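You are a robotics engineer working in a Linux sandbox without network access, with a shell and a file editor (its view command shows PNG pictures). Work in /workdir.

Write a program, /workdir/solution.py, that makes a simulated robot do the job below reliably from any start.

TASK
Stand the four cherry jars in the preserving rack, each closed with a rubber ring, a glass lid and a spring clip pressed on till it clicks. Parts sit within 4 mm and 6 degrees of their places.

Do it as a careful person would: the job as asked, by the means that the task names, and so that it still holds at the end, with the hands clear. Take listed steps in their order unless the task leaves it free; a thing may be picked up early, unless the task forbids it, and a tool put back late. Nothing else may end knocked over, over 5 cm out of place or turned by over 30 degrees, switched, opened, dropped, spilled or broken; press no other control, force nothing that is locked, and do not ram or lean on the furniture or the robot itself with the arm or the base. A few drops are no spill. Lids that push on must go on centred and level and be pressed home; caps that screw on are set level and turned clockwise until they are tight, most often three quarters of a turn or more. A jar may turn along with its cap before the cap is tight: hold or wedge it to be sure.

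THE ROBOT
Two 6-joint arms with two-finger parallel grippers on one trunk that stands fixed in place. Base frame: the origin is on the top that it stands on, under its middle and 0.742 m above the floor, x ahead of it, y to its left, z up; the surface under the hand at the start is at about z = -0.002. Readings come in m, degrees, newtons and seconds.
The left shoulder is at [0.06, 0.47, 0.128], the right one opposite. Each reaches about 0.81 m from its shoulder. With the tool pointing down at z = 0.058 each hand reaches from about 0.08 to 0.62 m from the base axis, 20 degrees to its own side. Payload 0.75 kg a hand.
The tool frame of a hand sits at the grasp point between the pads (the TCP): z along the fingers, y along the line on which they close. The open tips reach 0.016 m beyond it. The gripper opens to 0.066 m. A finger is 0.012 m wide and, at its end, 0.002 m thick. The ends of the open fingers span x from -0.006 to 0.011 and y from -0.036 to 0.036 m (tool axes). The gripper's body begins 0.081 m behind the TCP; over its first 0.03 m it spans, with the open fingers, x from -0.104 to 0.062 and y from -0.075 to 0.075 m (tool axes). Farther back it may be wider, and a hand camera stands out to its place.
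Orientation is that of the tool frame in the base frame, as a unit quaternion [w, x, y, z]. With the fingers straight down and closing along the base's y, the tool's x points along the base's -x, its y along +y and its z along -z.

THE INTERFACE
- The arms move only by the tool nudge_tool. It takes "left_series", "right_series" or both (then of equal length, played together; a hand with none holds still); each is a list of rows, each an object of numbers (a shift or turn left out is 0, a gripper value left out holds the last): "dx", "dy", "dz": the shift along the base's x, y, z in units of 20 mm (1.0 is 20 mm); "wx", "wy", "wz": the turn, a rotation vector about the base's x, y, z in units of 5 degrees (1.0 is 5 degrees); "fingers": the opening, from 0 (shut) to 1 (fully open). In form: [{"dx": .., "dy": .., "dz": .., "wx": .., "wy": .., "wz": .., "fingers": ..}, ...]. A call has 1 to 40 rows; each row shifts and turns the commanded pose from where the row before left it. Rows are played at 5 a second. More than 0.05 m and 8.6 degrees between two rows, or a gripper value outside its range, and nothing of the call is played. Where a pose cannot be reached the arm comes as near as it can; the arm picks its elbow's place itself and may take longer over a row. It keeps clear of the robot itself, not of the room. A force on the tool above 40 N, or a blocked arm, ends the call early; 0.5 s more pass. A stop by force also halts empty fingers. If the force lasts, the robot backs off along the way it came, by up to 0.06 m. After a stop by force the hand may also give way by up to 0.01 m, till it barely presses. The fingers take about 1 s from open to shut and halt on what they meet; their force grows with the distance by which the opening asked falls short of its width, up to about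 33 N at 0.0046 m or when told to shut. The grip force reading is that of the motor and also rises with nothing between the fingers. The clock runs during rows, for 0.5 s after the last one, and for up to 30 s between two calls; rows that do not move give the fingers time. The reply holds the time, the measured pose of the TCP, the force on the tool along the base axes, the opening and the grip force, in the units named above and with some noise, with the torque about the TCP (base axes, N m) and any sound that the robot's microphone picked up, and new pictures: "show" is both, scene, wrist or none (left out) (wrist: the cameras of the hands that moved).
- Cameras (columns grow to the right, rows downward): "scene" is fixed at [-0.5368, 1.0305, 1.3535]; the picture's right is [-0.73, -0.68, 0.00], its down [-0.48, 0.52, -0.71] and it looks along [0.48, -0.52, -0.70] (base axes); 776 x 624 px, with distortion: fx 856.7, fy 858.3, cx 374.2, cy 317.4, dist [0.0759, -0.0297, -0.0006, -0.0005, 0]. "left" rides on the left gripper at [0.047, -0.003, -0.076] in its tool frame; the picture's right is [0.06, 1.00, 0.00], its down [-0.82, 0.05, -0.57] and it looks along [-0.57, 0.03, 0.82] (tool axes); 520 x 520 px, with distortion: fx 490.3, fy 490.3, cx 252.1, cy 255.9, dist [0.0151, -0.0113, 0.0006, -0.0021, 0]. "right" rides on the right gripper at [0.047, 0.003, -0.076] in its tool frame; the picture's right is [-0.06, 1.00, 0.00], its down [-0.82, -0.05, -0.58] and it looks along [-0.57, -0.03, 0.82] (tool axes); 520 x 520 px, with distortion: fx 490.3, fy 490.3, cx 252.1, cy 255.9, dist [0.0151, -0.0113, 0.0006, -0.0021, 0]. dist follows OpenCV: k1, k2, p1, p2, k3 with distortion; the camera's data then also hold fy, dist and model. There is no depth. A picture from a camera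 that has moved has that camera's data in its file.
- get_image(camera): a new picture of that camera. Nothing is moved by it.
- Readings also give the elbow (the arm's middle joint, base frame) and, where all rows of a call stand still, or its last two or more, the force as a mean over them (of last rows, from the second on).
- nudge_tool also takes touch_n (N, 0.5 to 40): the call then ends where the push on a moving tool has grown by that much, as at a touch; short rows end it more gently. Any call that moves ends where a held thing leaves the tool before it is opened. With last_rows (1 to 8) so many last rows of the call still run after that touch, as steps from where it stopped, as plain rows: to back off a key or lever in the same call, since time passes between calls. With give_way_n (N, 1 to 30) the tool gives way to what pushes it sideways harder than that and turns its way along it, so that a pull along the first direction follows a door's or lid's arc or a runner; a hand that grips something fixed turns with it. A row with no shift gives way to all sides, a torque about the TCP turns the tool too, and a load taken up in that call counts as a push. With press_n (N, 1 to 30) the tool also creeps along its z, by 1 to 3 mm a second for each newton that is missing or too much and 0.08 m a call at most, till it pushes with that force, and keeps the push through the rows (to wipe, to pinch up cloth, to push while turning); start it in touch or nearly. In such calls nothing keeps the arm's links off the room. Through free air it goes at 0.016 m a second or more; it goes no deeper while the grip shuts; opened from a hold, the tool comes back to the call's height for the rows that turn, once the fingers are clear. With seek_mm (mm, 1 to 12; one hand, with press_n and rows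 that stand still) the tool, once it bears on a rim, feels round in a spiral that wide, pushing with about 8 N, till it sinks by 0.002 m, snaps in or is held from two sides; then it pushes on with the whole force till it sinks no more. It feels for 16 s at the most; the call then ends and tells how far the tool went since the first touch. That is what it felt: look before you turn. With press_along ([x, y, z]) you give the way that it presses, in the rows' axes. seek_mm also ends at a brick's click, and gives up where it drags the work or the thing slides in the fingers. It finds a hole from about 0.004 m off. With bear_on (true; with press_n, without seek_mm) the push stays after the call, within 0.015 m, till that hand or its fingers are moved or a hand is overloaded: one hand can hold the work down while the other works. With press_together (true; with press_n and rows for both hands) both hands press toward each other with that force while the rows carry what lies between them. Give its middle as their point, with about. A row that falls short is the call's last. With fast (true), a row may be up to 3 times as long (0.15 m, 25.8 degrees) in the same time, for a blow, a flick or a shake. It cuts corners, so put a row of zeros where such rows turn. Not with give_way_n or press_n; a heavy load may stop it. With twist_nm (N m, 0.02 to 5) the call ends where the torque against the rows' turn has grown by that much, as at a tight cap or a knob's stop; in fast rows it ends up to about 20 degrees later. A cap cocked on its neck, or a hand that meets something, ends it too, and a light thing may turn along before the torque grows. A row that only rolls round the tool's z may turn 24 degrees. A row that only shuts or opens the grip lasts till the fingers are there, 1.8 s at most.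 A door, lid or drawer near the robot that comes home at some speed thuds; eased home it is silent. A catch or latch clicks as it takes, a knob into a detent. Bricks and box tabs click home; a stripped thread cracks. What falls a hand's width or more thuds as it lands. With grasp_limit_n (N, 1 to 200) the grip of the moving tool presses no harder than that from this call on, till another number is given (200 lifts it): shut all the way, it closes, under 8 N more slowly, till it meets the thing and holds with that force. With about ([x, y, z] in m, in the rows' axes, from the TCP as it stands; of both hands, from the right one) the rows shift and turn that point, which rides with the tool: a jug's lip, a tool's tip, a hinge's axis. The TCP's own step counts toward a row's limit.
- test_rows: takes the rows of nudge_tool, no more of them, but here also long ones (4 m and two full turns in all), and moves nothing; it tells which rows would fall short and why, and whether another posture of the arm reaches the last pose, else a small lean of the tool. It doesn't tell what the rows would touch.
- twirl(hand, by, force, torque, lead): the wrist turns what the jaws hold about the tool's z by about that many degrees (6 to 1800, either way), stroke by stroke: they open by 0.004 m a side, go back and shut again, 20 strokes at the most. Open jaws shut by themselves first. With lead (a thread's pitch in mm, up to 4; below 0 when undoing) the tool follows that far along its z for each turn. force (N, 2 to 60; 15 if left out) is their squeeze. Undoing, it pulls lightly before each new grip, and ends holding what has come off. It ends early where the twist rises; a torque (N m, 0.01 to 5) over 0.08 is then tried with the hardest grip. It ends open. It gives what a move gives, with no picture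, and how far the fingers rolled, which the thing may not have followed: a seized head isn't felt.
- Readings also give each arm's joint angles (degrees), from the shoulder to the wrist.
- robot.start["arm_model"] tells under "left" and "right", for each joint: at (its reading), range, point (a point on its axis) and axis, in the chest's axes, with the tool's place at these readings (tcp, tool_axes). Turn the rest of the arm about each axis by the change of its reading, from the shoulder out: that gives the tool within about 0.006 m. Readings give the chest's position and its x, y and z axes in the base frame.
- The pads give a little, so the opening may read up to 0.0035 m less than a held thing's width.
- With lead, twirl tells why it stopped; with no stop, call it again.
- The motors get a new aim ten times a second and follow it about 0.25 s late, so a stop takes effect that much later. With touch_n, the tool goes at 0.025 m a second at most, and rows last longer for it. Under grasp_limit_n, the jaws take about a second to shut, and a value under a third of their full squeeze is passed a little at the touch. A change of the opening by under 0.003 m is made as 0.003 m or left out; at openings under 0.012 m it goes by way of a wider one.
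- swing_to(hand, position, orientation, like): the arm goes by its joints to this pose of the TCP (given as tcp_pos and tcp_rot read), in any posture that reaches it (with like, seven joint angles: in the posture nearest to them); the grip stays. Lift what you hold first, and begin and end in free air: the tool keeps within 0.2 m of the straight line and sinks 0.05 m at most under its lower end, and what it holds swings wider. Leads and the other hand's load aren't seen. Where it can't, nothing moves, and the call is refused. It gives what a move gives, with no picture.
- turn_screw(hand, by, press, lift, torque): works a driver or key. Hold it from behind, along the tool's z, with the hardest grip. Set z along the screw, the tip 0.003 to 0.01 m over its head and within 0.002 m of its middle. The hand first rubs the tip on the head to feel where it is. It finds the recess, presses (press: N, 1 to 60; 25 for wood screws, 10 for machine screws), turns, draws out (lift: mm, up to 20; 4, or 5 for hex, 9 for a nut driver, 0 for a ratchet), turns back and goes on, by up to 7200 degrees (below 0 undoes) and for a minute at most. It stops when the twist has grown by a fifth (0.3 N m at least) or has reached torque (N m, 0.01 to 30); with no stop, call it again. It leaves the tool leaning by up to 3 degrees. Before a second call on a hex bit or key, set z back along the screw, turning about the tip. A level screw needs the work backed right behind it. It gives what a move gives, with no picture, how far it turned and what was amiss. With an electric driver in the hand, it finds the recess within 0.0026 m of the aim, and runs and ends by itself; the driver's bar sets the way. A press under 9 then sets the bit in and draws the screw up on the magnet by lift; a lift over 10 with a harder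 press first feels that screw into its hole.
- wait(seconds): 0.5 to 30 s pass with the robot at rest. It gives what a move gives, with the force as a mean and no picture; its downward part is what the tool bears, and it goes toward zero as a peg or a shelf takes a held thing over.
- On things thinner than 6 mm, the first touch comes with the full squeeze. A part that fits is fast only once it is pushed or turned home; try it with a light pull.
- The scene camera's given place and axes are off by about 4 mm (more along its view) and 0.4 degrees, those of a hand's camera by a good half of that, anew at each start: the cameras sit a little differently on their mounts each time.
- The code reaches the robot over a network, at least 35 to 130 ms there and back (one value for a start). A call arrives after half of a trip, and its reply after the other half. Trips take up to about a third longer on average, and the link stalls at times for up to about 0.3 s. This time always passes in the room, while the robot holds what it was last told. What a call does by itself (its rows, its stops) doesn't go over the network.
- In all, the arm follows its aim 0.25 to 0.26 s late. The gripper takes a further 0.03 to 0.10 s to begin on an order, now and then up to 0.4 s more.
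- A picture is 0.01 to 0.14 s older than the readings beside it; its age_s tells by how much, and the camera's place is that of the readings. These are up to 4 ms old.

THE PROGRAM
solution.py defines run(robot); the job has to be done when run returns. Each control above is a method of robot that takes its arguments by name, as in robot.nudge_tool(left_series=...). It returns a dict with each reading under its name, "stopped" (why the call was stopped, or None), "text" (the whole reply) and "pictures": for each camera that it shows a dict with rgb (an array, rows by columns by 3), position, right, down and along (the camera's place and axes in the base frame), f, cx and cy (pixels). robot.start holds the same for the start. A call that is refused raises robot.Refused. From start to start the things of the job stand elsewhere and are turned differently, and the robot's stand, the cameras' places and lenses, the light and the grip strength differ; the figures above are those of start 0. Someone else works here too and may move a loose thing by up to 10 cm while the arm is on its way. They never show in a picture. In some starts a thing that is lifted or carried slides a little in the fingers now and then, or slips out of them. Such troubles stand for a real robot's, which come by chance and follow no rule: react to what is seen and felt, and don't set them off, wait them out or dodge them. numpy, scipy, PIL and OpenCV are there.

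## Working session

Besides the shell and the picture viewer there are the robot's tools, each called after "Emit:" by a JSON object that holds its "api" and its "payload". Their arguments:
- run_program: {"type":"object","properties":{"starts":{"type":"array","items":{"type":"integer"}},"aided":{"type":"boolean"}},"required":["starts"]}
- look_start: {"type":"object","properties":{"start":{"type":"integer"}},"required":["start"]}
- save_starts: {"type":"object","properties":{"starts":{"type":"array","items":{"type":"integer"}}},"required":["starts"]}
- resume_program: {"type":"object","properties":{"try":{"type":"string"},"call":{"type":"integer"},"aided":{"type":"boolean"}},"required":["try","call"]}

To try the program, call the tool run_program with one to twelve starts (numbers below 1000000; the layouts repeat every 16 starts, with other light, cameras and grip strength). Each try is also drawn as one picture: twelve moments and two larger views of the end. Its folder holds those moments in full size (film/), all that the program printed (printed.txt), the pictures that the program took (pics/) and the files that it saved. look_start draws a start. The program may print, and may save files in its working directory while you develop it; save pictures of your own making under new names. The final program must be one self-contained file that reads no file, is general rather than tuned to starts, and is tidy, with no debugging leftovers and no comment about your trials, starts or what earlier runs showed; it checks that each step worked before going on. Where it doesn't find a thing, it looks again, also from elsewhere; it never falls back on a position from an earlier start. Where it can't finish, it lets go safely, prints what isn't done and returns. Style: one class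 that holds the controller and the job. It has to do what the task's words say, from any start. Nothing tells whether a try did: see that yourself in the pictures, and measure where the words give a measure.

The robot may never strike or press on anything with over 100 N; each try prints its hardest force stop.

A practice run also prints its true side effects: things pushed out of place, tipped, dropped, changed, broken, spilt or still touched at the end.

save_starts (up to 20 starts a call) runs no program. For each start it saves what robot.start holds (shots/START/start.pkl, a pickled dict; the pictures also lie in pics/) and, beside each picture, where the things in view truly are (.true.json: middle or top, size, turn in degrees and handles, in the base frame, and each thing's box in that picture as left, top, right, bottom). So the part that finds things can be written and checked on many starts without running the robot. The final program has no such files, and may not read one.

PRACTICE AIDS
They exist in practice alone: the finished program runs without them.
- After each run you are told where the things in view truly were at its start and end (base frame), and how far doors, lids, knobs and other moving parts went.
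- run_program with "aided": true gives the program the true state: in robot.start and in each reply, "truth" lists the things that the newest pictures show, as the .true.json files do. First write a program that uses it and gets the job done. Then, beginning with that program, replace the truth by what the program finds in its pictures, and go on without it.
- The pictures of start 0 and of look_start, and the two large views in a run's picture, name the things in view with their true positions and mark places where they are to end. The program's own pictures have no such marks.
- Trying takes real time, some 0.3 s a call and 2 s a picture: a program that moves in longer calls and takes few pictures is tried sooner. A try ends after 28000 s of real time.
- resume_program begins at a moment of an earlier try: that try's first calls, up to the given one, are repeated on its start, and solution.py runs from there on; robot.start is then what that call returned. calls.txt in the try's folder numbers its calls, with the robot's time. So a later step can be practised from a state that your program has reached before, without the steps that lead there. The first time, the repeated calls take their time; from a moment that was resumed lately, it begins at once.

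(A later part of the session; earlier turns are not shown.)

```bash
cd /workdir && for s in 7 1 9; do cut -c6- runs/021_start$s/log.txt | cut -d' ' -f3- | cut -c1-200; echo; done
```

```text
A yaw-12  y0.6 d14| STOP  the held thing left the tool;
B yaw14  y-0.1 d15| E y0.3 d15| 55.1/0.2 y0.0 d15| 55.1/0.1 y0.2 d13| 55.1/0.1 y0.5 d9| 55.1/0.1 y0.3 d6| 55.1/0.1 y1.2 d-14| OK d12.1
C yaw-19  y0.1 d15| 55.1/0.0 y-0.3 d15| 55.1/0.1 y0.9 d11| 55.1/0.1 y0.6 d7| 55.1/0.1 y-0.9 d3| 55.1/0.1 y0.7 d-15| OK d15.4
A yaw-14  y0.1 d14| E y0.1 d14| 54.3/1.5 y-0.2 d14| 54.0/0.4 y-0.4 d10| 54.3/0.8 y-0.7 d5| 54.3/0.4 y0.1 d1| 54.3/0.6 y-0.7 d-16| OK d11.3
B yaw-0  y-0.1 d15| 55.1/0.0 y0.2 d15| 55.1/0.0 y-0.9 d11| 55.1/0.1 y0.5 d7| 55.1/0.0 y1.0 d3| 55.1/0.2 y1.5 d-17| OK d15.6
C yaw7  y0.3 d15| E y0.3 d15| 55.1/0.0 y0.3 d15| 55.1/0.2 y0.5 d11| 55.1/0.0 y0.3 d7| 55.1/0.1 y0.5 d3| 55.1/0.1 y0.4 d-14| OK d14.2
A yaw14  y-0.0 d14| 54.3/0.8 y-0.5 d14| 54.3/1.0 y-0.5 d11| 54.3/0.1 y0.1 d7| 54.3/0.2 y-1.3 d2| 54.3/0.2 y-1.4 d-15| OK d13.6
B yaw-12  y-0.6 d14| E y-1.1 d14| 55.1/0.3 y-1.5 d14| 55.1/0.1 y-1.3 d11| 55.1/0.0 y-1.8 d7| 55.1/0.1 y-1.3 d2| 55.1/0.0 y-1.4 d-15| OK d12.3
C yaw14  y0.2 d15| 55.1/0.0 y-0.6 d16| 55.1/0.0 y-1.1 d11| 55.1/0.1 y-0.8 d7| 55.1/0.1 y-0.6 d3| 55.1/0.1 y-0.9 d-15| OK d12.3
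A yaw-8  y0.1 d14| E y0.1 d14| 54.7/2.0 y-0.5 d14| 54.3/1.1 y-1.9 d11| 54.3/0.7 y-2.1 d7| 54.3/0.5 y-2.0 d3| 54.3/0.6 y-1.8 d-16| OK d11.2
B yaw-14  y0.1 d15| 55.1/0.1 y0.1 d15| 55.1/0.1 y0.3 d12| 55.1/0.0 y1.2 d7| 55.1/0.0 y0.7 d3| 55.1/0.0 y0.8 d-14| OK d13.4
C yaw-12  y0.1 d14| E y0.9 d15| 55.1/0.1 y0.8 d15| 55.1/0.1 y0.6 d11| 55.1/0.0 y0.8 d6| 55.1/0.0 y-0.4 d3| 55.1/0.1 y1.0 d-15| OK d12.2
A yaw-12  y0.2 d13| 54.3/3.7 y0.2 d13| 53.2/0.8 y0.1 d9| 53.2/0.0 y0.5 d5| 53.2/0.9 y0.5 d1| 53.2/0.5 y-0.1 d-17| OK d9.9
B yaw8  y0.5 d15| E y0.7 d15| 55.1/0.0 y0.8 d15| 55.1/0.2 y1.1 d12| 55.1/0.2 y1.4 d7| 55.1/0.1 y1.3 d3| 55.1/0.1 y1.3 d-14| OK d13.2
C yaw12  y0.1 d15| 55.1/0.2 y-0.3 d17| 55.1/0.1 y-0.9 d13| 55.1/0.1 y0.4 d9| 55.1/0.1 y0.4 d5| 55.1/0.1 y-0.6 d-13| OK d11.9
A yaw14  y0.0 d14| E y0.5 d14| 54.3/1.2 y0.5 d14| 54.3/0.2 y-0.2 d11| 54.3/0.6 y0.9 d7| 54.0/0.2 y1.6 d5| 54.3/0.9 y2.1 d-15| OK d11.5
B yaw19  y-0.1 d14| 55.5/0.9 y0.1 d14| 55.1/0.3 y-0.2 d11| 55.1/0.3 y0.9 d8| 55.1/0.6 y1.0 d3| 55.1/0.5 y0.7 d-15| OK d12.8
C yaw10  y0.5 d15| E y0.4 d16| 55.1/0.0 y0.6 d16| 55.1/0.0 y0.7 d12| 55.1/0.1 y0.7 d8| 55.1/0.0 y1.2 d4| 55.1/0.1 y1.1 d-14| OK d12.3

ERR a pose was out of reach
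B yaw11  y-0.5 d14| E y-0.8 d15| 55.0/0.1 y-0.9 d15| 55.0/0.1 y-0.3 d10| 55.0/0.0 y-0.8 d7| 55.0/0.1 y-1.2 d2| 55.0/0.0 y-0.4 d-15| OK d11.9
C yaw11  y-0.2 d15| 55.0/0.1 y0.4 d16| 55.0/0.1 y1.5 d12| 55.0/0.0 y1.1 d8| 55.0/0.1 y1.1 d4| 55.0/0.0 y1.2 d-14| OK d12.0
A yaw-10  y-0.1 d14| E y-0.3 d14| 54.3/0.9 y-0.2 d14| 54.2/1.0 y-0.1 d10| 54.2/0.3 y0.2 d6| 54.2/1.0 y-0.5 d1| 54.2/0.3 y-0.3 d-16| OK d13.4
B yaw-36  y-0.2 d14| 55.0/0.1 y-0.5 d15| 55.0/0.0 y-1.1 d12| 55.0/0.0 y-1.0 d7| 55.0/0.0 y-1.6 d4| 55.0/0.0 y-1.1 d-14| OK d11.7
C yaw-28  y-0.3 d17| E y-0.4 d17| 55.0/0.1 y-0.4 d17| 55.0/0.0 y-1.2 d13| 55.0/0.2 y-1.3 d10| 55.0/0.0 y-1.4 d5| 55.0/0.0 y-0.9 d-12| OK d14.5
A yaw-17  y0.6 d14| 54.5/1.5 y1.0 d15| 54.1/0.4 y2.1 d11| 54.2/0.2 y2.3 d7| 54.1/0.3 y2.0 d3| 54.1/0.5 y2.6 d-14| OK d10.5
B yaw9  y-0.2 d15| E y0.0 d15| 55.0/0.0 y-0.0 d15| 55.0/0.0 y-1.3 d12| 55.0/0.1 y-0.9 d8| 55.0/0.1 y-1.0 d4| 55.0/0.0 y-1.1 d-14| OK d11.9
ERR a pose was out of reach
ERR a pose was out of reach
B yaw16  y-0.3 d14| 55.0/0.1 y0.5 d15| 55.0/0.0 y-0.4 d12| 55.0/0.0 y-0.4 d7| 55.0/0.1 y-0.2 d4| 55.0/0.1 y-0.4 d-14| OK d13.7
C yaw-16  y0.1 d15| E y0.4 d15| 55.0/0.0 y0.5 d15| 55.0/0.0 y-0.9 d12| 55.0/0.1 y-0.8 d8| 55.0/0.1 y-1.0 d4| 55.0/0.1 y-1.0 d-14| OK d13.3
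A yaw-29  y0.5 d14| 54.3/1.3 y-0.3 d16| 54.2/1.0 y-0.7 d13| 54.2/0.5 y-0.9 d9| 54.2/0.2 y-0.5 d5| 54.2/0.4 y-0.6 d-13| OK d15.9
B yaw-31  y-0.1 d14| E y0.4 d14| 55.0/0.0 y0.3 d14| 55.0/0.0 y0.8 d10| 55.0/0.0 y1.2 d6| 55.0/0.1 y1.0 d3| 55.0/0.1 y1.5 d-15| OK d12.6
C yaw16  y-0.2 d16| 55.0/0.1 y-0.7 d16| 55.0/0.1 y-2.2 d13| 55.0/0.1 y-1.6 d8| 55.0/0.0 y-1.4 d4| 55.0/0.0 y-1.7 d-14| OK d12.9
A yaw15  y-0.5 d14| E y-0.4 d14| 54.6/1.9 y-0.4 d14| 54.5/1.4 y-1.4 d10| 54.3/1.2 y-1.7 d6| 54.3/0.5 y-1.9 d2| 54.3/0.1 y-1.9 d-16| OK d12.8
B yaw4  y0.5 d16| 55.0/0.1 y-0.1 d16| 55.0/0.0 y0.0 d12| 55.0/0.0 y0.7 d8| 55.0/0.1 y0.8 d4| 55.0/0.1 y0.8 d-13| OK d14.8
ERR a pose was out of reach

A yaw-13  y0.4 d15| 54.2/1.0 y0.4 d15| 54.2/0.8 y1.4 d11| 54.2/0.1 y1.4 d8| 54.2/0.6 y0.6 d4| 54.2/0.6 y0.9 d-15| OK d14.3
B yaw-8  y-0.0 d17| E y-0.0 d16| 55.0/0.2 y-0.0 d16| 55.0/0.0 y-0.5 d12| 55.0/0.0 y0.3 d10| 55.0/0.1 y-1.7 d4| 55.0/0.0 y-1.1 d-14| OK d12.3
C yaw6  y-0.1 d15| 55.0/0.1 y-0.4 d15| 55.0/0.2 y-1.7 d12| 55.0/0.3 y-0.8 d7| 55.0/0.2 y-1.1 d3| 55.0/0.2 y-1.0 d-14| OK d14.7
A yaw-8  y-0.7 d15| E y-0.5 d15| 54.2/0.3 y-0.7 d15| 54.2/1.2 y-1.9 d11| 54.2/0.6 y-2.1 d7| 54.2/0.2 y-2.8 d4| 54.2/0.9 y-3.0 d-15| OK d13.1
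B yaw20  y-0.2 d14| 55.0/0.0 y-0.4 d14| 55.0/0.2 y-0.5 d10| 55.0/0.7 y-0.6 d7| 55.0/0.6 y-0.5 d2| 55.0/0.4 y-0.7 d-16| OK d14.7
C yaw-1  y-0.6 d16| E y-0.7 d17| 55.0/0.0 y-0.7 d17| 55.2/0.2 y-1.6 d13| 55.0/0.8 y-1.1 d9| 55.0/0.4 y-2.2 d4| 55.0/0.2 y-2.6 d-13| OK d14.0
A yaw6  y0.1 d14| 54.9/2.8 y0.4 d13| 54.2/0.1 y0.1 d9| 54.2/0.4 y-0.3 d5| 54.2/1.1 y-0.4 d1| 54.2/0.2 y-0.1 d-17| OK d10.7
B yaw-15  y-0.2 d15| E y-0.4 d16| 55.0/0.0 y-0.5 d16| 55.0/0.1 y-2.1 d12| 55.0/0.1 y-0.7 d8| 55.0/0.3 y-1.6 d4| 55.0/0.4 y-1.8 d-14| OK d13.2
C yaw-8  y-0.3 d16| 55.0/0.1 y-0.2 d16| 55.0/0.1 y-0.3 d12| 55.0/0.0 y-0.3 d8| 55.0/0.0 y0.2 d4| 55.0/0.0 y-0.5 d-13| OK d12.8
A yaw19  y0.3 d14| E y0.4 d14| STOP  the held thing left the tool;
B yaw-11  y0.2 d16| 54.9/0.0 y-0.1 d15| 54.9/0.1 y-0.6 d10| 54.9/0.0 y0.5 d6| 54.9/0.0 y-0.0 d3| 54.9/0.0 y-0.7 d-16| OK d12.4
C yaw14  y-0.5 d15| E y-0.9 d15| 54.9/0.0 y-0.9 d15| 54.9/0.0 y-1.2 d11| 54.9/0.0 y-1.7 d7| 54.9/0.1 y-1.4 d4| 54.9/0.0 y-2.1 d-13| OK d12.3
A yaw3  y-0.1 d14| 54.7/6.1 y-0.5 d14| ABORT
B yaw4  y-0.2 d15| E y-0.1 d15| 55.8/0.1 y-0.1 d15| 55.8/0.1 y-1.0 d10| 55.8/0.1 y-0.4 d6| 55.8/0.0 y-0.2 d2| 55.8/0.2 y-0.3 d-17| OK d12.2
C yaw6  y0.2 d16| 54.9/0.0 y-0.5 d15| 54.9/0.5 y-0.7 d11| 54.9/0.4 y-1.1 d7| 54.9/0.6 y-1.0 d2| 54.9/0.2 y-1.5 d-16| OK d14.5
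A yaw6  y0.6 d14| E y0.2 d14| 54.4/4.7 y0.2 d15| ABORT
B yaw17  y-0.2 d15| 55.0/0.4 y-0.4 d14| 55.0/0.5 y-0.1 d9| 55.0/0.8 y-0.5 d5| 55.0/0.4 y-0.0 d1| 55.0/0.5 y-0.0 d-17| OK d14.1
C yaw-9  y0.4 d16| E y0.2 d16| 55.0/0.1 y0.6 d16| 55.0/0.1 y0.8 d12| 55.0/0.1 y0.7 d9| 55.0/0.0 y0.7 d5| 55.0/0.0 y0.8 d-14| OK d12.1
```

```bash
cd /workdir && ls . src exp tmp runs | head -150 && wc -l src/*.py
```

```text
.:
__pycache__
build.sh
exp
lg
mkres.py
pics
runs
shots
solution.py
src
start0
tmp

exp:
_r.py
base.py
dbg.py
e1.py
e2.py
e3.py
e4.py
j1.py
j2.py
k1.py
vis.py
x7.py

runs:
002_start1
003_start7
004_start15
004_start3
004_start7
005_start7
006_start3
006_start7
007_start7
008_start7
009_start7
010_start0
010_start10
010_start12
010_start14
010_start3
010_start4
010_start5
010_start6
011_start1
011_start7
011_start9
012_start1
013_start1
014_start1
015_start1
015_start7
015_start9
016_start9
017_start9
018_start9
019_start9
020_start1
020_start7
020_start9
021_start1
021_start7
021_start9

src:
a_geom.py
b_view.py
c_fit.py
e_room.py
f_parts.py
m_ctl.py
z_run.py

tmp:
V7.pkl
an1.py
an2.py
an3.py
an4.py
an5.py
an6.py
cal7.pkl
ed.py
ed1.py
ed2.py
ed3.py
ed4.py
ed5.py
ed6.py
g1.py
g2.py
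g3.py
g4.py
g5.py
lib.py
m.png
m2.png
mont.py
o1
o2
p1.py
p2.py
q1.py
q2.py
q3.py
q4.py
r1.py
s1.py
s2.py
sc0.png
sc1.png
sc2.png
sc3.png
src_v0
sub.py
survey.py
t0.py
w1.py
  198 src/a_geom.py
  151 src/b_view.py
  239 src/c_fit.py
   69 src/e_room.py
  109 src/f_parts.py
  628 src/m_ctl.py
    2 src/z_run.py
 1396 total
```

```bash
cd /workdir && cat src/f_parts.py src/e_room.py
```

```text
# ---------------------------------------------------------------- the parts (measures in mm)

def circle(radius, height, count=12):
    return np.array([apply(turned(z=360 * k / count), (radius, 0, height)) for k in range(count)]) / 1000


def stances(rests, step):
    """Poses on a level top; a rest is the middle's height, the roll and the span of distinct yaws."""
    return [pose((0, 0, height / 1000), (0, 0, yaw)) @ turned(x=roll)
            for height, roll, span in rests for yaw in np.arange(0, max(span, 1), step) - span / 2]


def grips(point, depth, leans, width, force, opening=66, shut=0, yaw=0, cost=0.0, seats=True):
    """Holds on a part that is `width` wide at `point`, which lies `depth` behind the fingertips."""
    return [Record(pose=downward(np.array(point) / 1000, yaw, lean) @ pose(depth / 1000 * UP - PAD),
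                   width=width / 1000, opening=opening / 1000, shut=shut / 1000, force=force, cost=cost, seats=seats)
            for lean in leans]


def any_way_round(step):
    return [turned(z=yaw) for yaw in range(0, 360, step)]


JAR = Record(
    name="jar", tint=RED, tinted=np.vstack([circle(12, -15, 6), circle(12, 0, 6)]), longest=0.085, least=0.05,
    outline=round_shape(36.5, [(29, 64, 1, 1), (29, 58, 1, -1), (26.4, 52, 0, 0), (26.4, 58, 1, -1),
                               (25.4, 4.4, 1, -1), (24.5, 0, 0, -1), (18.5, 73, 0, 1)], [(25.4, 6, 26.4, 50)]),
    hull=np.vstack([circle(26, -36.5), circle(26, -5), circle(29, 27), circle(20, 36.5)]),
    posts=[(0, 0, -16, 29), (0, 0, 16, 30)], rests=[(36.5, 0, 0), (27, 86, 360)], step=12, turns=any_way_round(15),
    grips=(grips((0, 0, 3), 5, range(-60, 91, 10), 52, 200)
           + grips((0, 0, 24.5), 7, range(-60, 91, 15), 56, 200, cost=3)),
    seat=36.5, hover=22, ledge=-20, drop=0)
RING = Record(
    name="ring", tint=ORANGE, tinted=circle(25.3, 1.2), longest=0.085, least=0.25,
    outline=round_shape(1.2, [(28.5, 2.4, 1, 1), (22, 2.4, -1, 1), (28.5, 0, 1, -1), (22, 0, -1, -1)]),
    hull=np.vstack([circle(28.5, -1.2), circle(28.5, 1.2)]),
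    posts=[(0, 0, 0, 29)], rests=[(1.2, 0, 0)], step=12, turns=any_way_round(8),
    # A squeezed ring binds on its peg, so it comes off lying loose on the pads' upper edges.
    grips=(grips((0, 0, 0), 14, (0,), 55, 1, shut=54.8, cost=4)
           + grips((0, 25.2, 0), 1.2, range(-24, 25, 8), 6, 15, opening=20)),
    seat=65.2, hover=16, ledge=-0.7, drop=10)
LID = Record(
    name="lid", tint=GREEN, tinted=circle(14, 5), longest=0.085, least=0.2,
    outline=round_shape(6, [(29, 10.8, 1, 1), (28, 12, 1, 1), (29, 0, 1, -1), (22.3, 1, -1, -1),
                            (22.3, 6.6, -1, -1)], [(29, 1, 29, 10)]),
    hull=np.vstack([circle(29, -6), circle(29, 6)]),
    posts=[(0, 0, 0, 29)], rests=[(6, 0, 0)], step=12, turns=any_way_round(15),
    grips=grips((0, 0, 1.5), 5, range(-16, 41, 8), 57, 15),
    seat=72.4, hover=13, ledge=-6, drop=0)
CLIP = Record(
    name="clip", tint=FREE, tinted=np.zeros((1, 3)), longest=0.085, least=0.15,
    outline=strip_shape([(7, 10.7), (17.4, 13.3), (28.1, 13.3), (30.8, 9.8), (30.7, -8.7), (33.2, -13.6)], 14.2, 1.4),
    hull=box_points((-33, 33), (-7, 7), (-14, 14), step=28),
    posts=[(x, 0, 2, 17) for x in (-22, 0, 22)], rests=[(14, 0, 180), (7, 90, 360), (14, 180, 180)], step=12,
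    turns=any_way_round(180),
    grips=(grips((0, 0, 10.7), 4.5, range(-40, 41, 10), 13, 20, opening=30)
           + grips((31, 0, -3), 5, (160, 180, 200), 13, 20, opening=30, seats=False)
           + [grip for leg in (30.7, -30.7) for grip in
              grips((leg, -4, -2), 4, (54, 58, 75, 90), 1, 20, opening=22, yaw=90, seats=False)
              + grips((leg, -4, 2), 4, (-126, -122, -90), 1, 20, opening=22, yaw=-90, seats=False)]),
    seat=69.9, hover=28, ledge=9, drop=0)
KINDS = (JAR, RING, LID, CLIP)
STAND = Record(hull=RING.hull, posts=[(0, 0, 0, 21), (20, 0, 0, 16), (-20, 0, 0, 16)], height=0.02)
CARD = Record(outline=card_outline, tint=FREE, tinted=np.zeros((1, 3)), longest=9, rests=[(0, 0, 36)], step=1.5)
PLATE = round_shape(0, [(97, 0, 1, 1), (97, 0, 1, 1), (10.3, 104.5, 1, 1), (11, 95, 1, -1)])
COLLAR = round_shape(0, [(30.4, 16, 1, 1), (28.6, 16, -1, 1), (27, 0, -1, -1), (30, 0, 1, -1)])


def posts_for(part):
    top = apply(part.pose, part.kind.hull)[:, 2].max()
    return [(*apply(part.pose, post[:3])[:2], post[3], top) for post in np.array(part.kind.posts) / 1000]


def find_parts(kind, views, places, most, is_vacant):
    """Scores and poses of up to `most` and a few more parts of a kind near these places, best first."""
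    tried, found, kept = [], [], []
    if kind is RING:
        places = [place + height * UP for place in places for height in (0, STAND.height)]
    for _, frame in candidates(kind, views, places):
        if len(tried) < 12 * most and sum(apart(frame, other) < 0.04 for other in tried) < 4 and is_vacant(frame):
            tried.append(frame)
    for frame in tried:
        seeing = in_sight(views, frame)
        if seeing:
            frame, share = fit_outline(kind.outline, seeing, frame, (15, 15, 6, 8, 8, 15))
            found.append((share * likeness(kind, seeing, frame)[0], frame))
    for score, frame in sorted(found, key=itemgetter(0), reverse=True):
        if all(apart(frame, other) > 0.035 for _, other in kept):
            kept.append((score, frame))
    return kept


def misplacement(kind, frame, seat):
    """How far a part is beside and above its seat (mm), and how far it is turned from it (degrees)."""
    turn = min(length(turn_between(seat @ way, frame)) for way in kind.turns) if kind is CLIP else 0
    return apart(frame, seat) * 1000, (frame - seat)[2, 3] * 1000, max(turn, angle(frame[:3, 2], UP))


# ---------------------------------------------------------------- the controller and the job

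GROUND_STEP = 0.004
GROUND = level_grid((0.3, 0, 0), 0.7, GROUND_STEP)
CALIBRATION_VIEWS = ((0.36, 0, 0, 0), (0.30, 40, 0, 0), (0.34, 75, 0, 20), (0.30, 40, -15, 25), (0.22, 0, 0, 0),
                     (0.42, 0, 20, 0), (0.34, 0, 5, -30), (0.30, -45, -10, -25), (0.36, -70, -5, -10),
                     (0.34, -20, 10, 25))
SURVEY_VIEWS = [(0.36, turn) for turn in (-82, -58, -34, -10, 14)] + [(0.15, turn) for turn in (20, -15, -50, -85)]
DETOUR = 12


# ---------------------------------------------------------------- room round the gripper

PAD = np.array([0.0038, 0.0, 0.016])
CAMERA_AT = np.array([0.047, 0.0, -0.076])
OPEN = 0.066
BOARD = 0.008
BACK = pose((0, 0, -0.04))
GRIPPER = np.vstack([box_points((-30, 30), (-75, 75), (-105, -81), step=24),
                     box_points((41, 63), (-11, 11), (-94, -72), step=22),
                     box_points((-116, -50), (-23, 23), (-138, -92), step=23),
                     box_points((-38, 22), (-30, 30), (-230, -120), step=30)])


def finger_points(gap):
    depth = np.arange(0, 0.09, 0.011)[:, None]
    inner = [PAD + (x, gap / 2, 0) + depth * (slope, 0, -1) for x, slope in ((-0.005, -0.22), (0.005, 0.21))]
    points = np.vstack(inner + [PAD + (0, gap / 2 + 0.002, 0) + depth * (slope, 0.31, -1) for slope in (-0.2, 0.1)])
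    return np.vstack([points, points * (1, -1, 1)])


def clearance(points, posts, card):
    """The least distance from points to upright cylinders (x, y, radius, top) and to the card."""
    aside = length(points[:, None, :2] - posts[:, :2]) - posts[:, 2]
    behind, across, height = apply(inverse(card), points).T
    from_card = np.max([0.5 * height - 0.87 * behind, abs(across) - 0.215, height - 0.265], axis=0)
    return min(np.maximum(aside, points[:, 2:] - posts[:, 3]).min(), from_card.min())


def viewpoint(target, distance, yaw, lean=0.0, roll=0.0):
    """A tool pose whose camera has `target` a little above the middle of its picture."""
    tool = downward((0, 0, 0), yaw, lean) @ turned(x=roll)
    return pose(target - apply(tool, CAMERA_AT + distance * unit([-0.45, 0, 0.89]))) @ tool


def raised(frame, height):
    return pose(height * UP) @ frame


def aloft(arm, tool, level):
    """A tool pose lifted to a level; it leans outward where the elbow would have to stretch."""
    tool = raised(tool, max(level - tool[2, 3], 0))
    upper, fore, hand = arm.links
    reach = tool[:3, 3] - arm.shoulder
    cosine = (reach @ reach + hand ** 2 - (0.965 * (upper + fore)) ** 2) / (2 * hand * length(reach))
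    excess = max(angle(tool[:3, 2], reach) - np.degrees(np.arccos(np.clip(cosine, -1, 1))), 0)
    return moved(tool, np.r_[0, 0, 0, excess * unit(np.cross(tool[:3, 2], reach))])


def nearest_joints(arm, tool):
    """Joint readings that come near a pose while keeping off joint ends and straight limbs."""
    low, high = (arm.limits + (3, -3)).T
    low[[2, 4]] = arm.crank + 14, 12
    return np.clip(readings_for(arm, tool), low, high)


def bearing(arm, point):
    return np.degrees(np.arctan2(*(point - arm.shoulder)[1::-1]))


def straight_path(arm, start, goal, step=0.03):
    count = int(max(length((goal - start)[:3, 3]) / step, length(turn_between(start, goal)) / 7)) + 1
    return [nearest_joints(arm, blend(start, goal, (k + 1) / count)) for k in range(count)]


def joint_path(first, last):
    """Joint readings from first to last, three to a row."""
    return list(np.linspace(first, last, 3 * int(max(abs(last - first) / (4, 4, 6, 8, 8, 8)) + 1) + 1))
```

```bash
cd /workdir && sed -n 1,330p src/m_ctl.py
```

```text
class Preserver:
    """Controls both arms and does the job. A step that goes wrong raises RuntimeError."""

    def __init__(self, robot):
        self.robot = robot
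        self.state = dict(robot.start)
        chest = np.array(self.state["chest position"])
        self.arms = {hand: make_arm(self.state["arm_model"][hand], chest) for hand in HANDS}
        for hand, arm in self.arms.items():
            arm.command, arm.synced = self.read_tool(hand), False
            arm.sense, arm.trim, arm.load = np.zeros(6), np.zeros(6), 0.0
            arm.part, arm.parked = None, False
        self.rack = pose((0.35, 0.0, 0.004))
        self.card = pose((0.47, 0.0, -0.004))
        self.wood = np.zeros(GROUND.shape[:2])
        self.parts, self.stands, self.mirages, self.hemmed = [], [], [], []
        self.stacks = [Record(collar=pose((x, y, 0)), parts=[], clicked=False, failures=0)
                       for x, y in product((COLLAR_OFFSET, -COLLAR_OFFSET), repeat=2)]
        self.surveys, self.astray, self.inspector, self.heard = 0, True, None, False

    # ------------------------------------------------------------ readings

    def read_tool(self, hand):
        w, x, y, z = self.state[hand + "_tcp_rot"]
        return pose(self.state[hand + "_tcp_pos"], Rotation.from_quat([x, y, z, w]).as_matrix())

    def joints(self, hand):
        return joints_for(self.arms[hand], self.read_tool(hand))

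    def tool(self, hand):
        return true_tool(self.arms[hand], self.joints(hand))

    def gap(self, hand):
        return self.state[hand + "_finger_gap"]

    def look(self, hand):
        view = make_view(self.robot.get_image(camera=hand)["pictures"][hand])
        view.reported, view.joints = view.pose, self.joints(hand)
        view.pose = true_camera(self.arms[hand], view.joints, view.pose)
        view.hand, view.tool, view.gap = hand, self.tool(hand), self.gap(hand)
        find_edges(view)
        if not self.arms[hand].part:
            votes = wood_votes(view, GROUND + self.rack[2, 3] * UP)
            self.wood += 0.4 * (votes - abs(votes) * self.wood)
        return view

    # ------------------------------------------------------------ what is in the way

    def table(self):
        return self.rack[2, 3] - BOARD

    def level(self, points):
        """The height of the table or the board under these points."""
        return self.table() + BOARD * (sample(self.wood, (points - GROUND[0, 0])[..., :2] / GROUND_STEP) > 0)

    def posts(self, *spared):
        """All that stands on the table as upright cylinders, but for the parts at the spared poses."""
        table, (x, y) = self.table(), self.rack[:2, 3]
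        posts = [(0, 0, 0.06, 1), (x, y, 0.095, table + 0.024), (x, y, 0.012, table + 0.114)]
        posts += [(*arm.shoulder[:2], 0.07, 0.17) for arm in self.arms.values()]
        standing = [part for part in self.parts if all(part is not arm.part for arm in self.arms.values())
                    and all(apart(part.pose, frame) > 0.02 for frame in spared)]
        return np.array(posts + [post for part in standing + self.stands for post in posts_for(part)])

    def room(self, tool, gap, posts, carried=()):
        """The distance that the gripper and the points that it carries keep from everything."""
        body = apply(tool, np.vstack([GRIPPER, *carried]))
        points = np.vstack([body, apply(tool, finger_points(gap))])
        return min(clearance(points, posts, self.card), body[:, 2].min() - self.table() - BOARD)

    def strain(self, hand, tools, gap, posts):
        """A cost for how near these tool poses come to joint ends and to things; infinite if too near."""
        play = min(joint_room(self.arms[hand], tool) for tool in tools)
        if play < 2 or SIDE[hand] * (tools[0] - self.rack)[1, 3] < -0.14:
            return np.inf
        room = min(self.room(tool, gap, posts) for tool in tools)
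        return np.inf if room < 0.002 else (max(12 - play, 0) / 5) ** 2 + (max(0.018 - room, 0) / 0.006) ** 2

    def spots(self, near):
        """Free, even places on which to set a part down."""
        points = GROUND.copy()
        points[..., 2] = self.level(GROUND)
        margin = ndimage.distance_transform_edt(self.wood > 0) + ndimage.distance_transform_edt(self.wood < 0)
        between_arms = (abs(GROUND[..., :2] - (0.22, 0)) < (0.12, 0.3)).all(2)
        on_board = (self.wood > 0) & (abs(GROUND[..., :2] - (0.35, 0)) < (0.2, 0.5)).all(2)
        points = points[(margin * GROUND_STEP > 0.045) & (between_arms | on_board)][::7]
        posts, spots = self.posts(near), []
        for middle, count in ((near, 5), (pose((0.2, 0, 0)), 8)):
            for point in points[np.argsort(length(points - middle[:3, 3]))]:
                alone = len(spots) < count and all(length(point - spot) > 0.085 for spot in spots)
                if alone and clearance(point[None], posts, self.card) > 0.05:
                    spots.append(point)
        return spots

    # ------------------------------------------------------------ motion

    def send(self, hand, commands):
        """Plays commanded poses as rows."""
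        arm, rows = self.arms[hand], []
        for command in commands:
            shift, turn = (command - arm.command)[:3, 3], turn_between(arm.command, command)
            count = int(max(length(shift) / 0.045, length(turn) / 8.3)) + 1
            steps = np.r_[shift / 0.02, turn / 5] / count
            rows += [dict(zip(("dx", "dy", "dz", "wx", "wy", "wz"), steps.tolist()))] * count
            arm.command, arm.parked = command, False
        for first in range(0, len(rows), 40):
            self.play(hand, rows[first:first + 40])

    def play(self, hand, rows, **options):
        self.state = self.robot.nudge_tool(**{hand + "_series": rows}, **options)
        self.heard |= "snap" in self.state["text"] or "click" in self.state["text"]
        if self.state["stopped"] or "out of reach" in self.state["text"]:
            self.arms[hand].command, self.arms[hand].synced = self.read_tool(hand), False
            raise RuntimeError(self.state["stopped"] or "a pose was out of reach")

    def follow(self, hand, path):
        """Moves through joint readings, leading each joint by its sag and friction."""
        arm, last, commands = self.arms[hand], self.joints(hand), []
        for joints in path:
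            sense = np.clip(arm.sense + (joints - last) / 0.03, -1, 1)
            if not commands and np.abs(sense - arm.sense)[1:3].max() > 1:
                commands.append(lead_pose(arm, last + arm.trim, sense, arm.load))
            commands.append(lead_pose(arm, joints + arm.trim, sense, arm.load))
            arm.sense, last = sense, joints
        self.send(hand, commands)

    def line(self, hand, goal, step=0.008):
        self.follow(hand, straight_path(self.arms[hand], self.tool(hand), goal, step))

    def settle(self, hand, goal, tolerance=0.001):
        """Trims the command until the tool rests at `goal`."""
        arm = self.arms[hand]
        for _ in range(4):
            if length((self.tool(hand) - goal)[:3, 3] * (1, 1, 0.5)) < tolerance:
                break
            arm.trim += 0.5 * np.clip(nearest_joints(arm, goal) - self.joints(hand), -1, 1)
            self.line(hand, goal)

    def sync(self, hand):
        """Commands the present pose outright, so that the command is known exactly again."""
        arm, joints = self.arms[hand], nearest_joints(self.arms[hand], self.tool(hand))
        command = lead_pose(arm, joints, arm.sense, arm.load)
        x, y, z, w = Rotation.from_matrix(command[:3, :3]).as_quat().tolist()
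        like = np.insert(joints * [-SIDE[hand], 1, 1, -SIDE[hand], 1, -SIDE[hand]], 2, 0)
        self.state = self.robot.swing_to(hand=hand, position=command[:3, 3].tolist(),
                                         orientation=[w, x, y, z], like=like.tolist())
        arm.command, arm.synced = command, True

    def travel(self, hand, goal):
        """Goes up, across by the joints and down, no higher than it takes to stay clear."""
        arm = self.arms[hand]
        if not arm.synced:
            self.sync(hand)
        arm.trim = np.zeros(6)
        ends, posts, ways = (self.tool(hand), goal), self.posts(), []
        carried = [apply(arm.held, arm.part.kind.hull)] if arm.part else []
        for level in min(ends[0][2, 3], goal[2, 3]) + np.arange(0, 0.3, 0.015):
            first, last = (aloft(arm, end, level) if level > end[2, 3] + 0.01 else end for end in ends)
            across = joint_path(nearest_joints(arm, first), nearest_joints(arm, last))
            room = min(self.room(true_tool(arm, joints), self.gap(hand), posts, carried) for joints in across)
            ways.append((room - 0.01 * level, straight_path(arm, ends[0], first) + across[::3] + 2 * across[-1:]
                         + straight_path(arm, last, goal, 0.02)))
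            if room > 0.022:
                break
        self.follow(hand, max(ways, key=itemgetter(0))[1] + [nearest_joints(arm, goal)])

    def fingers(self, hand, gap, force=200):
        self.play(hand, [{"fingers": float(np.clip(gap / OPEN, 0, 1))}, {"dx": 0.0}], grasp_limit_n=force)

    def park(self, hand):
        """Draws an arm back to its own side, from where its camera overlooks the rack."""
        arm = self.arms[hand]
        if not arm.parked:
            towards = pose(self.rack[:3, 3], (0, 0, bearing(arm, self.rack[:3, 3])))
            self.travel(hand, towards @ downward((-0.3, 0, 0.28)))
            arm.parked = True

    # ------------------------------------------------------------ calibration on the rack

    def fit_errors(self, sightings):
        """Finds the arms' errors and the rack's pose that make the sightings agree; counts those that don't."""
        def misfit(values):
            self.rack = pose(values[:3] / 1000, (0, 0, values[3]))
            for hand, errors in zip(HANDS, values[4:].reshape(2, -1)):
                self.arms[hand].errors = errors * ERROR_SPREAD
            terms = [values[4:]]
            for view, seen in sightings:
                rack = true_camera(self.arms[view.hand], view.joints, view.reported) @ seen
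                terms += [turn_between(self.rack, rack) / 0.05, (rack - self.rack)[:3, 3] / 0.0002]
            return np.concatenate(terms)

        yaw = turn_between(np.eye(4), self.rack)[2]
        start = np.r_[self.rack[:3, 3] * 1000, yaw, np.zeros(2 * len(ERROR_SPREAD))]
        misses = misfit(descend(misfit, descend(misfit, start, 1, np.inf), 4, trusted=len(start) - 4))
        return (abs(misses[len(start) - 4:]).reshape(-1, 6).max(1) > 12).sum()

    def sight_rack(self, hand, sightings):
        view = self.look(hand)
        for shift in ((0, 0, 0), (0, 0.12, 0), (0, -0.12, 0), (0.12, 0, 0), (-0.12, 0, 0)):
            found = find_rack(view, self.rack[:3, 3] + shift)
            if found and (found.sure or not sightings):
                self.rack = found.pose
            if found and found.sure:
                sightings.append((view, inverse(view.pose) @ found.pose))
                break

    def calibrate(self):
        """Learns both arms' errors, and where rack and card stand, from the rack's pattern of holes."""
        for hand in sorted(HANDS, key=lambda hand: SIDE[hand] * self.tool(hand)[1, 3]):
            self.park(hand)
        for aside in (0, 12, -12):
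            sightings = []
            for hand in HANDS:
                for distance, yaw, lean, roll in CALIBRATION_VIEWS:
                    middle, side = self.rack[:3, 3], SIDE[hand]
                    heading = bearing(self.arms[hand], middle) + side * (yaw + aside)
                    self.travel(hand, viewpoint(middle, distance, heading, lean, side * roll))
                    self.sight_rack(hand, sightings)
                self.park(hand)
            self.sight_rack(HANDS[0], sightings)
            views = [view for view, _ in sightings]
            if all(sum(view.hand == hand for view in views) >= 6 for hand in HANDS):
                if self.fit_errors(sightings) <= 2:
                    behind = [self.rack[:3, 3] + (x, y, -BOARD) for x in (0.14, 0.22) for y in (-0.08, 0, 0.08)]
                    self.card = candidates(CARD, views, behind)[0][1]
                    return
        raise RuntimeError("the rack could not be measured")

    # ------------------------------------------------------------ finding things

    def loose(self, kind):
        seated = [id(part) for stack in self.stacks for part in stack.parts]
        return [part for part in self.parts if part.kind is kind and id(part) not in seated]

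    def survey(self):
        """Looks over both sides of the table, each time from other places, and lists the loose parts."""
        aside, lean = ((0, -10), (10, 0), (-10, -5))[self.surveys % 3]
        self.surveys, views = self.surveys + 1, []
        for hand in sorted(HANDS, key=lambda hand: self.arms[hand].parked):
            self.free_hand(hand)
            for radius, turn in SURVEY_VIEWS:
                waist = pose((*self.arms[hand].shoulder[:2], 0), (0, 0, SIDE[hand] * (turn + aside)))
                self.travel(hand, waist @ downward((radius, 0, 0.25), 0, lean))
                views.append(self.look(hand))
            self.park(hand)
            views.append(self.look(hand))
        self.track_rack(in_sight(views, self.rack))
        places = box_points((20, 580), (-600, 600), (0, 0), step=80) + (self.table() + BOARD / 2) * UP
        self.parts = [part for stack in self.stacks for part in stack.parts]
        for kind in KINDS:
            missing = len(self.stacks) - sum(part.kind is kind for part in self.parts)
            found = find_parts(kind, views, places, len(self.stacks), self.is_vacant) if missing else []
            found = [(score / (1 + sum(apart(frame, mirage) < 0.02 for mirage in self.mirages)), frame)
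                     for score, frame in found if score > kind.least / 2]
            self.note("survey", kind.name, *["%.2f@%.0f,%.0f/%.0f" % (score, *frame[:2, 3] * 1000, angle(frame[:3, 2], UP)) for score, frame in found[:missing + 2]])
            for _, frame in sorted(found, key=itemgetter(0), reverse=True)[:missing]:
                self.parts.append(Record(kind=kind, pose=frame, rank=apart(frame, self.rack)))
        self.stands += [Record(kind=STAND, pose=pose(ring.pose[:3, 3])) for ring in self.loose(RING)
                        if ring.pose[2, 3] > self.table() + STAND.height and self.surveys == 1]
        self.astray = False

    def is_vacant(self, frame):
        """Whether a part could be here: not on the card, the robot or another part."""
        posts = np.array([(0, 0, 0.05, 1)] + [(*part.pose[:2, 3], 0.015, 1) for part in self.parts])
        return clearance(frame[None, :3, 3], posts, self.card) > 0.005

    def free_hand(self, hand):
        """Makes way for an empty hand, and opens it so that its camera sees."""
        self.park(OTHER[hand])
        if self.gap(hand) < OPEN - 0.003:
            self.fingers(hand, OPEN)

    def close_views(self, hand, target, distance):
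        """Two pictures of a place, from its left and from its right."""
        self.free_hand(hand)
        arm, posts, options = self.arms[hand], self.posts(), []
        for farther, yaw, lean in product((0, 0.04, 0.09), range(-75, 76, 25), (-15, 0, 15)):
            pair = [viewpoint(target, distance + farther, bearing(arm, target) + yaw, lean, roll) for roll in (21, -21)]
            cost = 25 * farther + (yaw / 50) ** 2 + (lean / 15) ** 2 + 0.5 * CHANCE.random()
            options.append((min(self.strain(hand, pair, OPEN, posts), 100 - 100 * farther) + cost, pair))
        views = []
        for tool in sorted(min(options, key=itemgetter(0))[1], key=lambda tool: apart(tool, self.tool(hand))):
            self.travel(hand, tool)
            views.append(self.look(hand))
        return views

    def locate(self, hand, part):
        """Measures a loose part from close by."""
        kind, views = part.kind, self.close_views(hand, part.pose[:3, 3], 0.2)
        place = np.r_[part.pose[:2, 3], self.table() + BOARD / 2]
        found = []
        for frame in [part.pose] + [frame for _, frame in find_parts(kind, views, [place], 1, np.any)[:1]]:
            frame, share = refine(kind.outline, views, frame, (6, 6, 6, 14, 14, 14))
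            found.append((share * likeness(kind, views, frame)[0], frame))
        score, frame = max(found, key=itemgetter(0))
        self.note("locate", kind.name, score=score, frame=frame)
        if score < kind.least:
            self.mirages.append(part.pose)
            self.astray = True
            raise RuntimeError(f"a {kind.name} is not where it was seen")
        part.pose = frame

    def track_rack(self, views):
        """Follows the rack with all that sits in it, and tells how far it has moved."""
        pieces = [(stack.parts[-1].kind.outline, inverse(self.rack) @ stack.parts[-1].pose) if stack.parts
                  else (COLLAR, stack.collar) for stack in self.stacks]
        outline = joined_shape(pieces + [(PLATE, pose())])
        whole = Record(outline=joined_shape([(outline, pose(turn=self.rack[:3, :3]))]), tint=FREE,
                       tinted=np.zeros((1, 3)), longest=9, rests=[(0, 0, 80)], step=8)
        places = self.rack[:3, 3] + box_points((-80, 80), (-80, 80), (0, 0), step=80)
        starts = [frame @ pose(turn=self.rack[:3, :3]) for _, frame in candidates(whole, views, places)[:3]]
        fits = [fit_outline(outline, views, start, (9, 9, 0.01, 0.01, 0.01, 9)) for start in [self.rack] + starts]
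        frame, share = max(fits, key=itemgetter(1))
        if share < 1.2 * fits[0][1]:
            frame, share = fits[0]
        shift = apart(frame, self.rack) + np.radians(length(turn_between(self.rack, frame))) * 0.06
        self.note("rack", share=share, step=difference(self.rack, frame))
        if share < 0.2:
            return 0.0
        for stack in self.stacks:
            for part in stack.parts:
                part.pose = frame @ inverse(self.rack) @ part.pose
        self.rack = frame
        return shift

    def seat(self, stack):
        """Where the next part of a stack belongs; clips lie across the rack as the card shows."""
        below = stack.parts[-1].pose if stack.parts else self.rack @ stack.collar
        height = self.rack[2, 3] + KINDS[len(stack.parts)].seat / 1000
        return pose((*below[:2, 3], height), self.rack[:3, :3]) @ turned(z=90)
```

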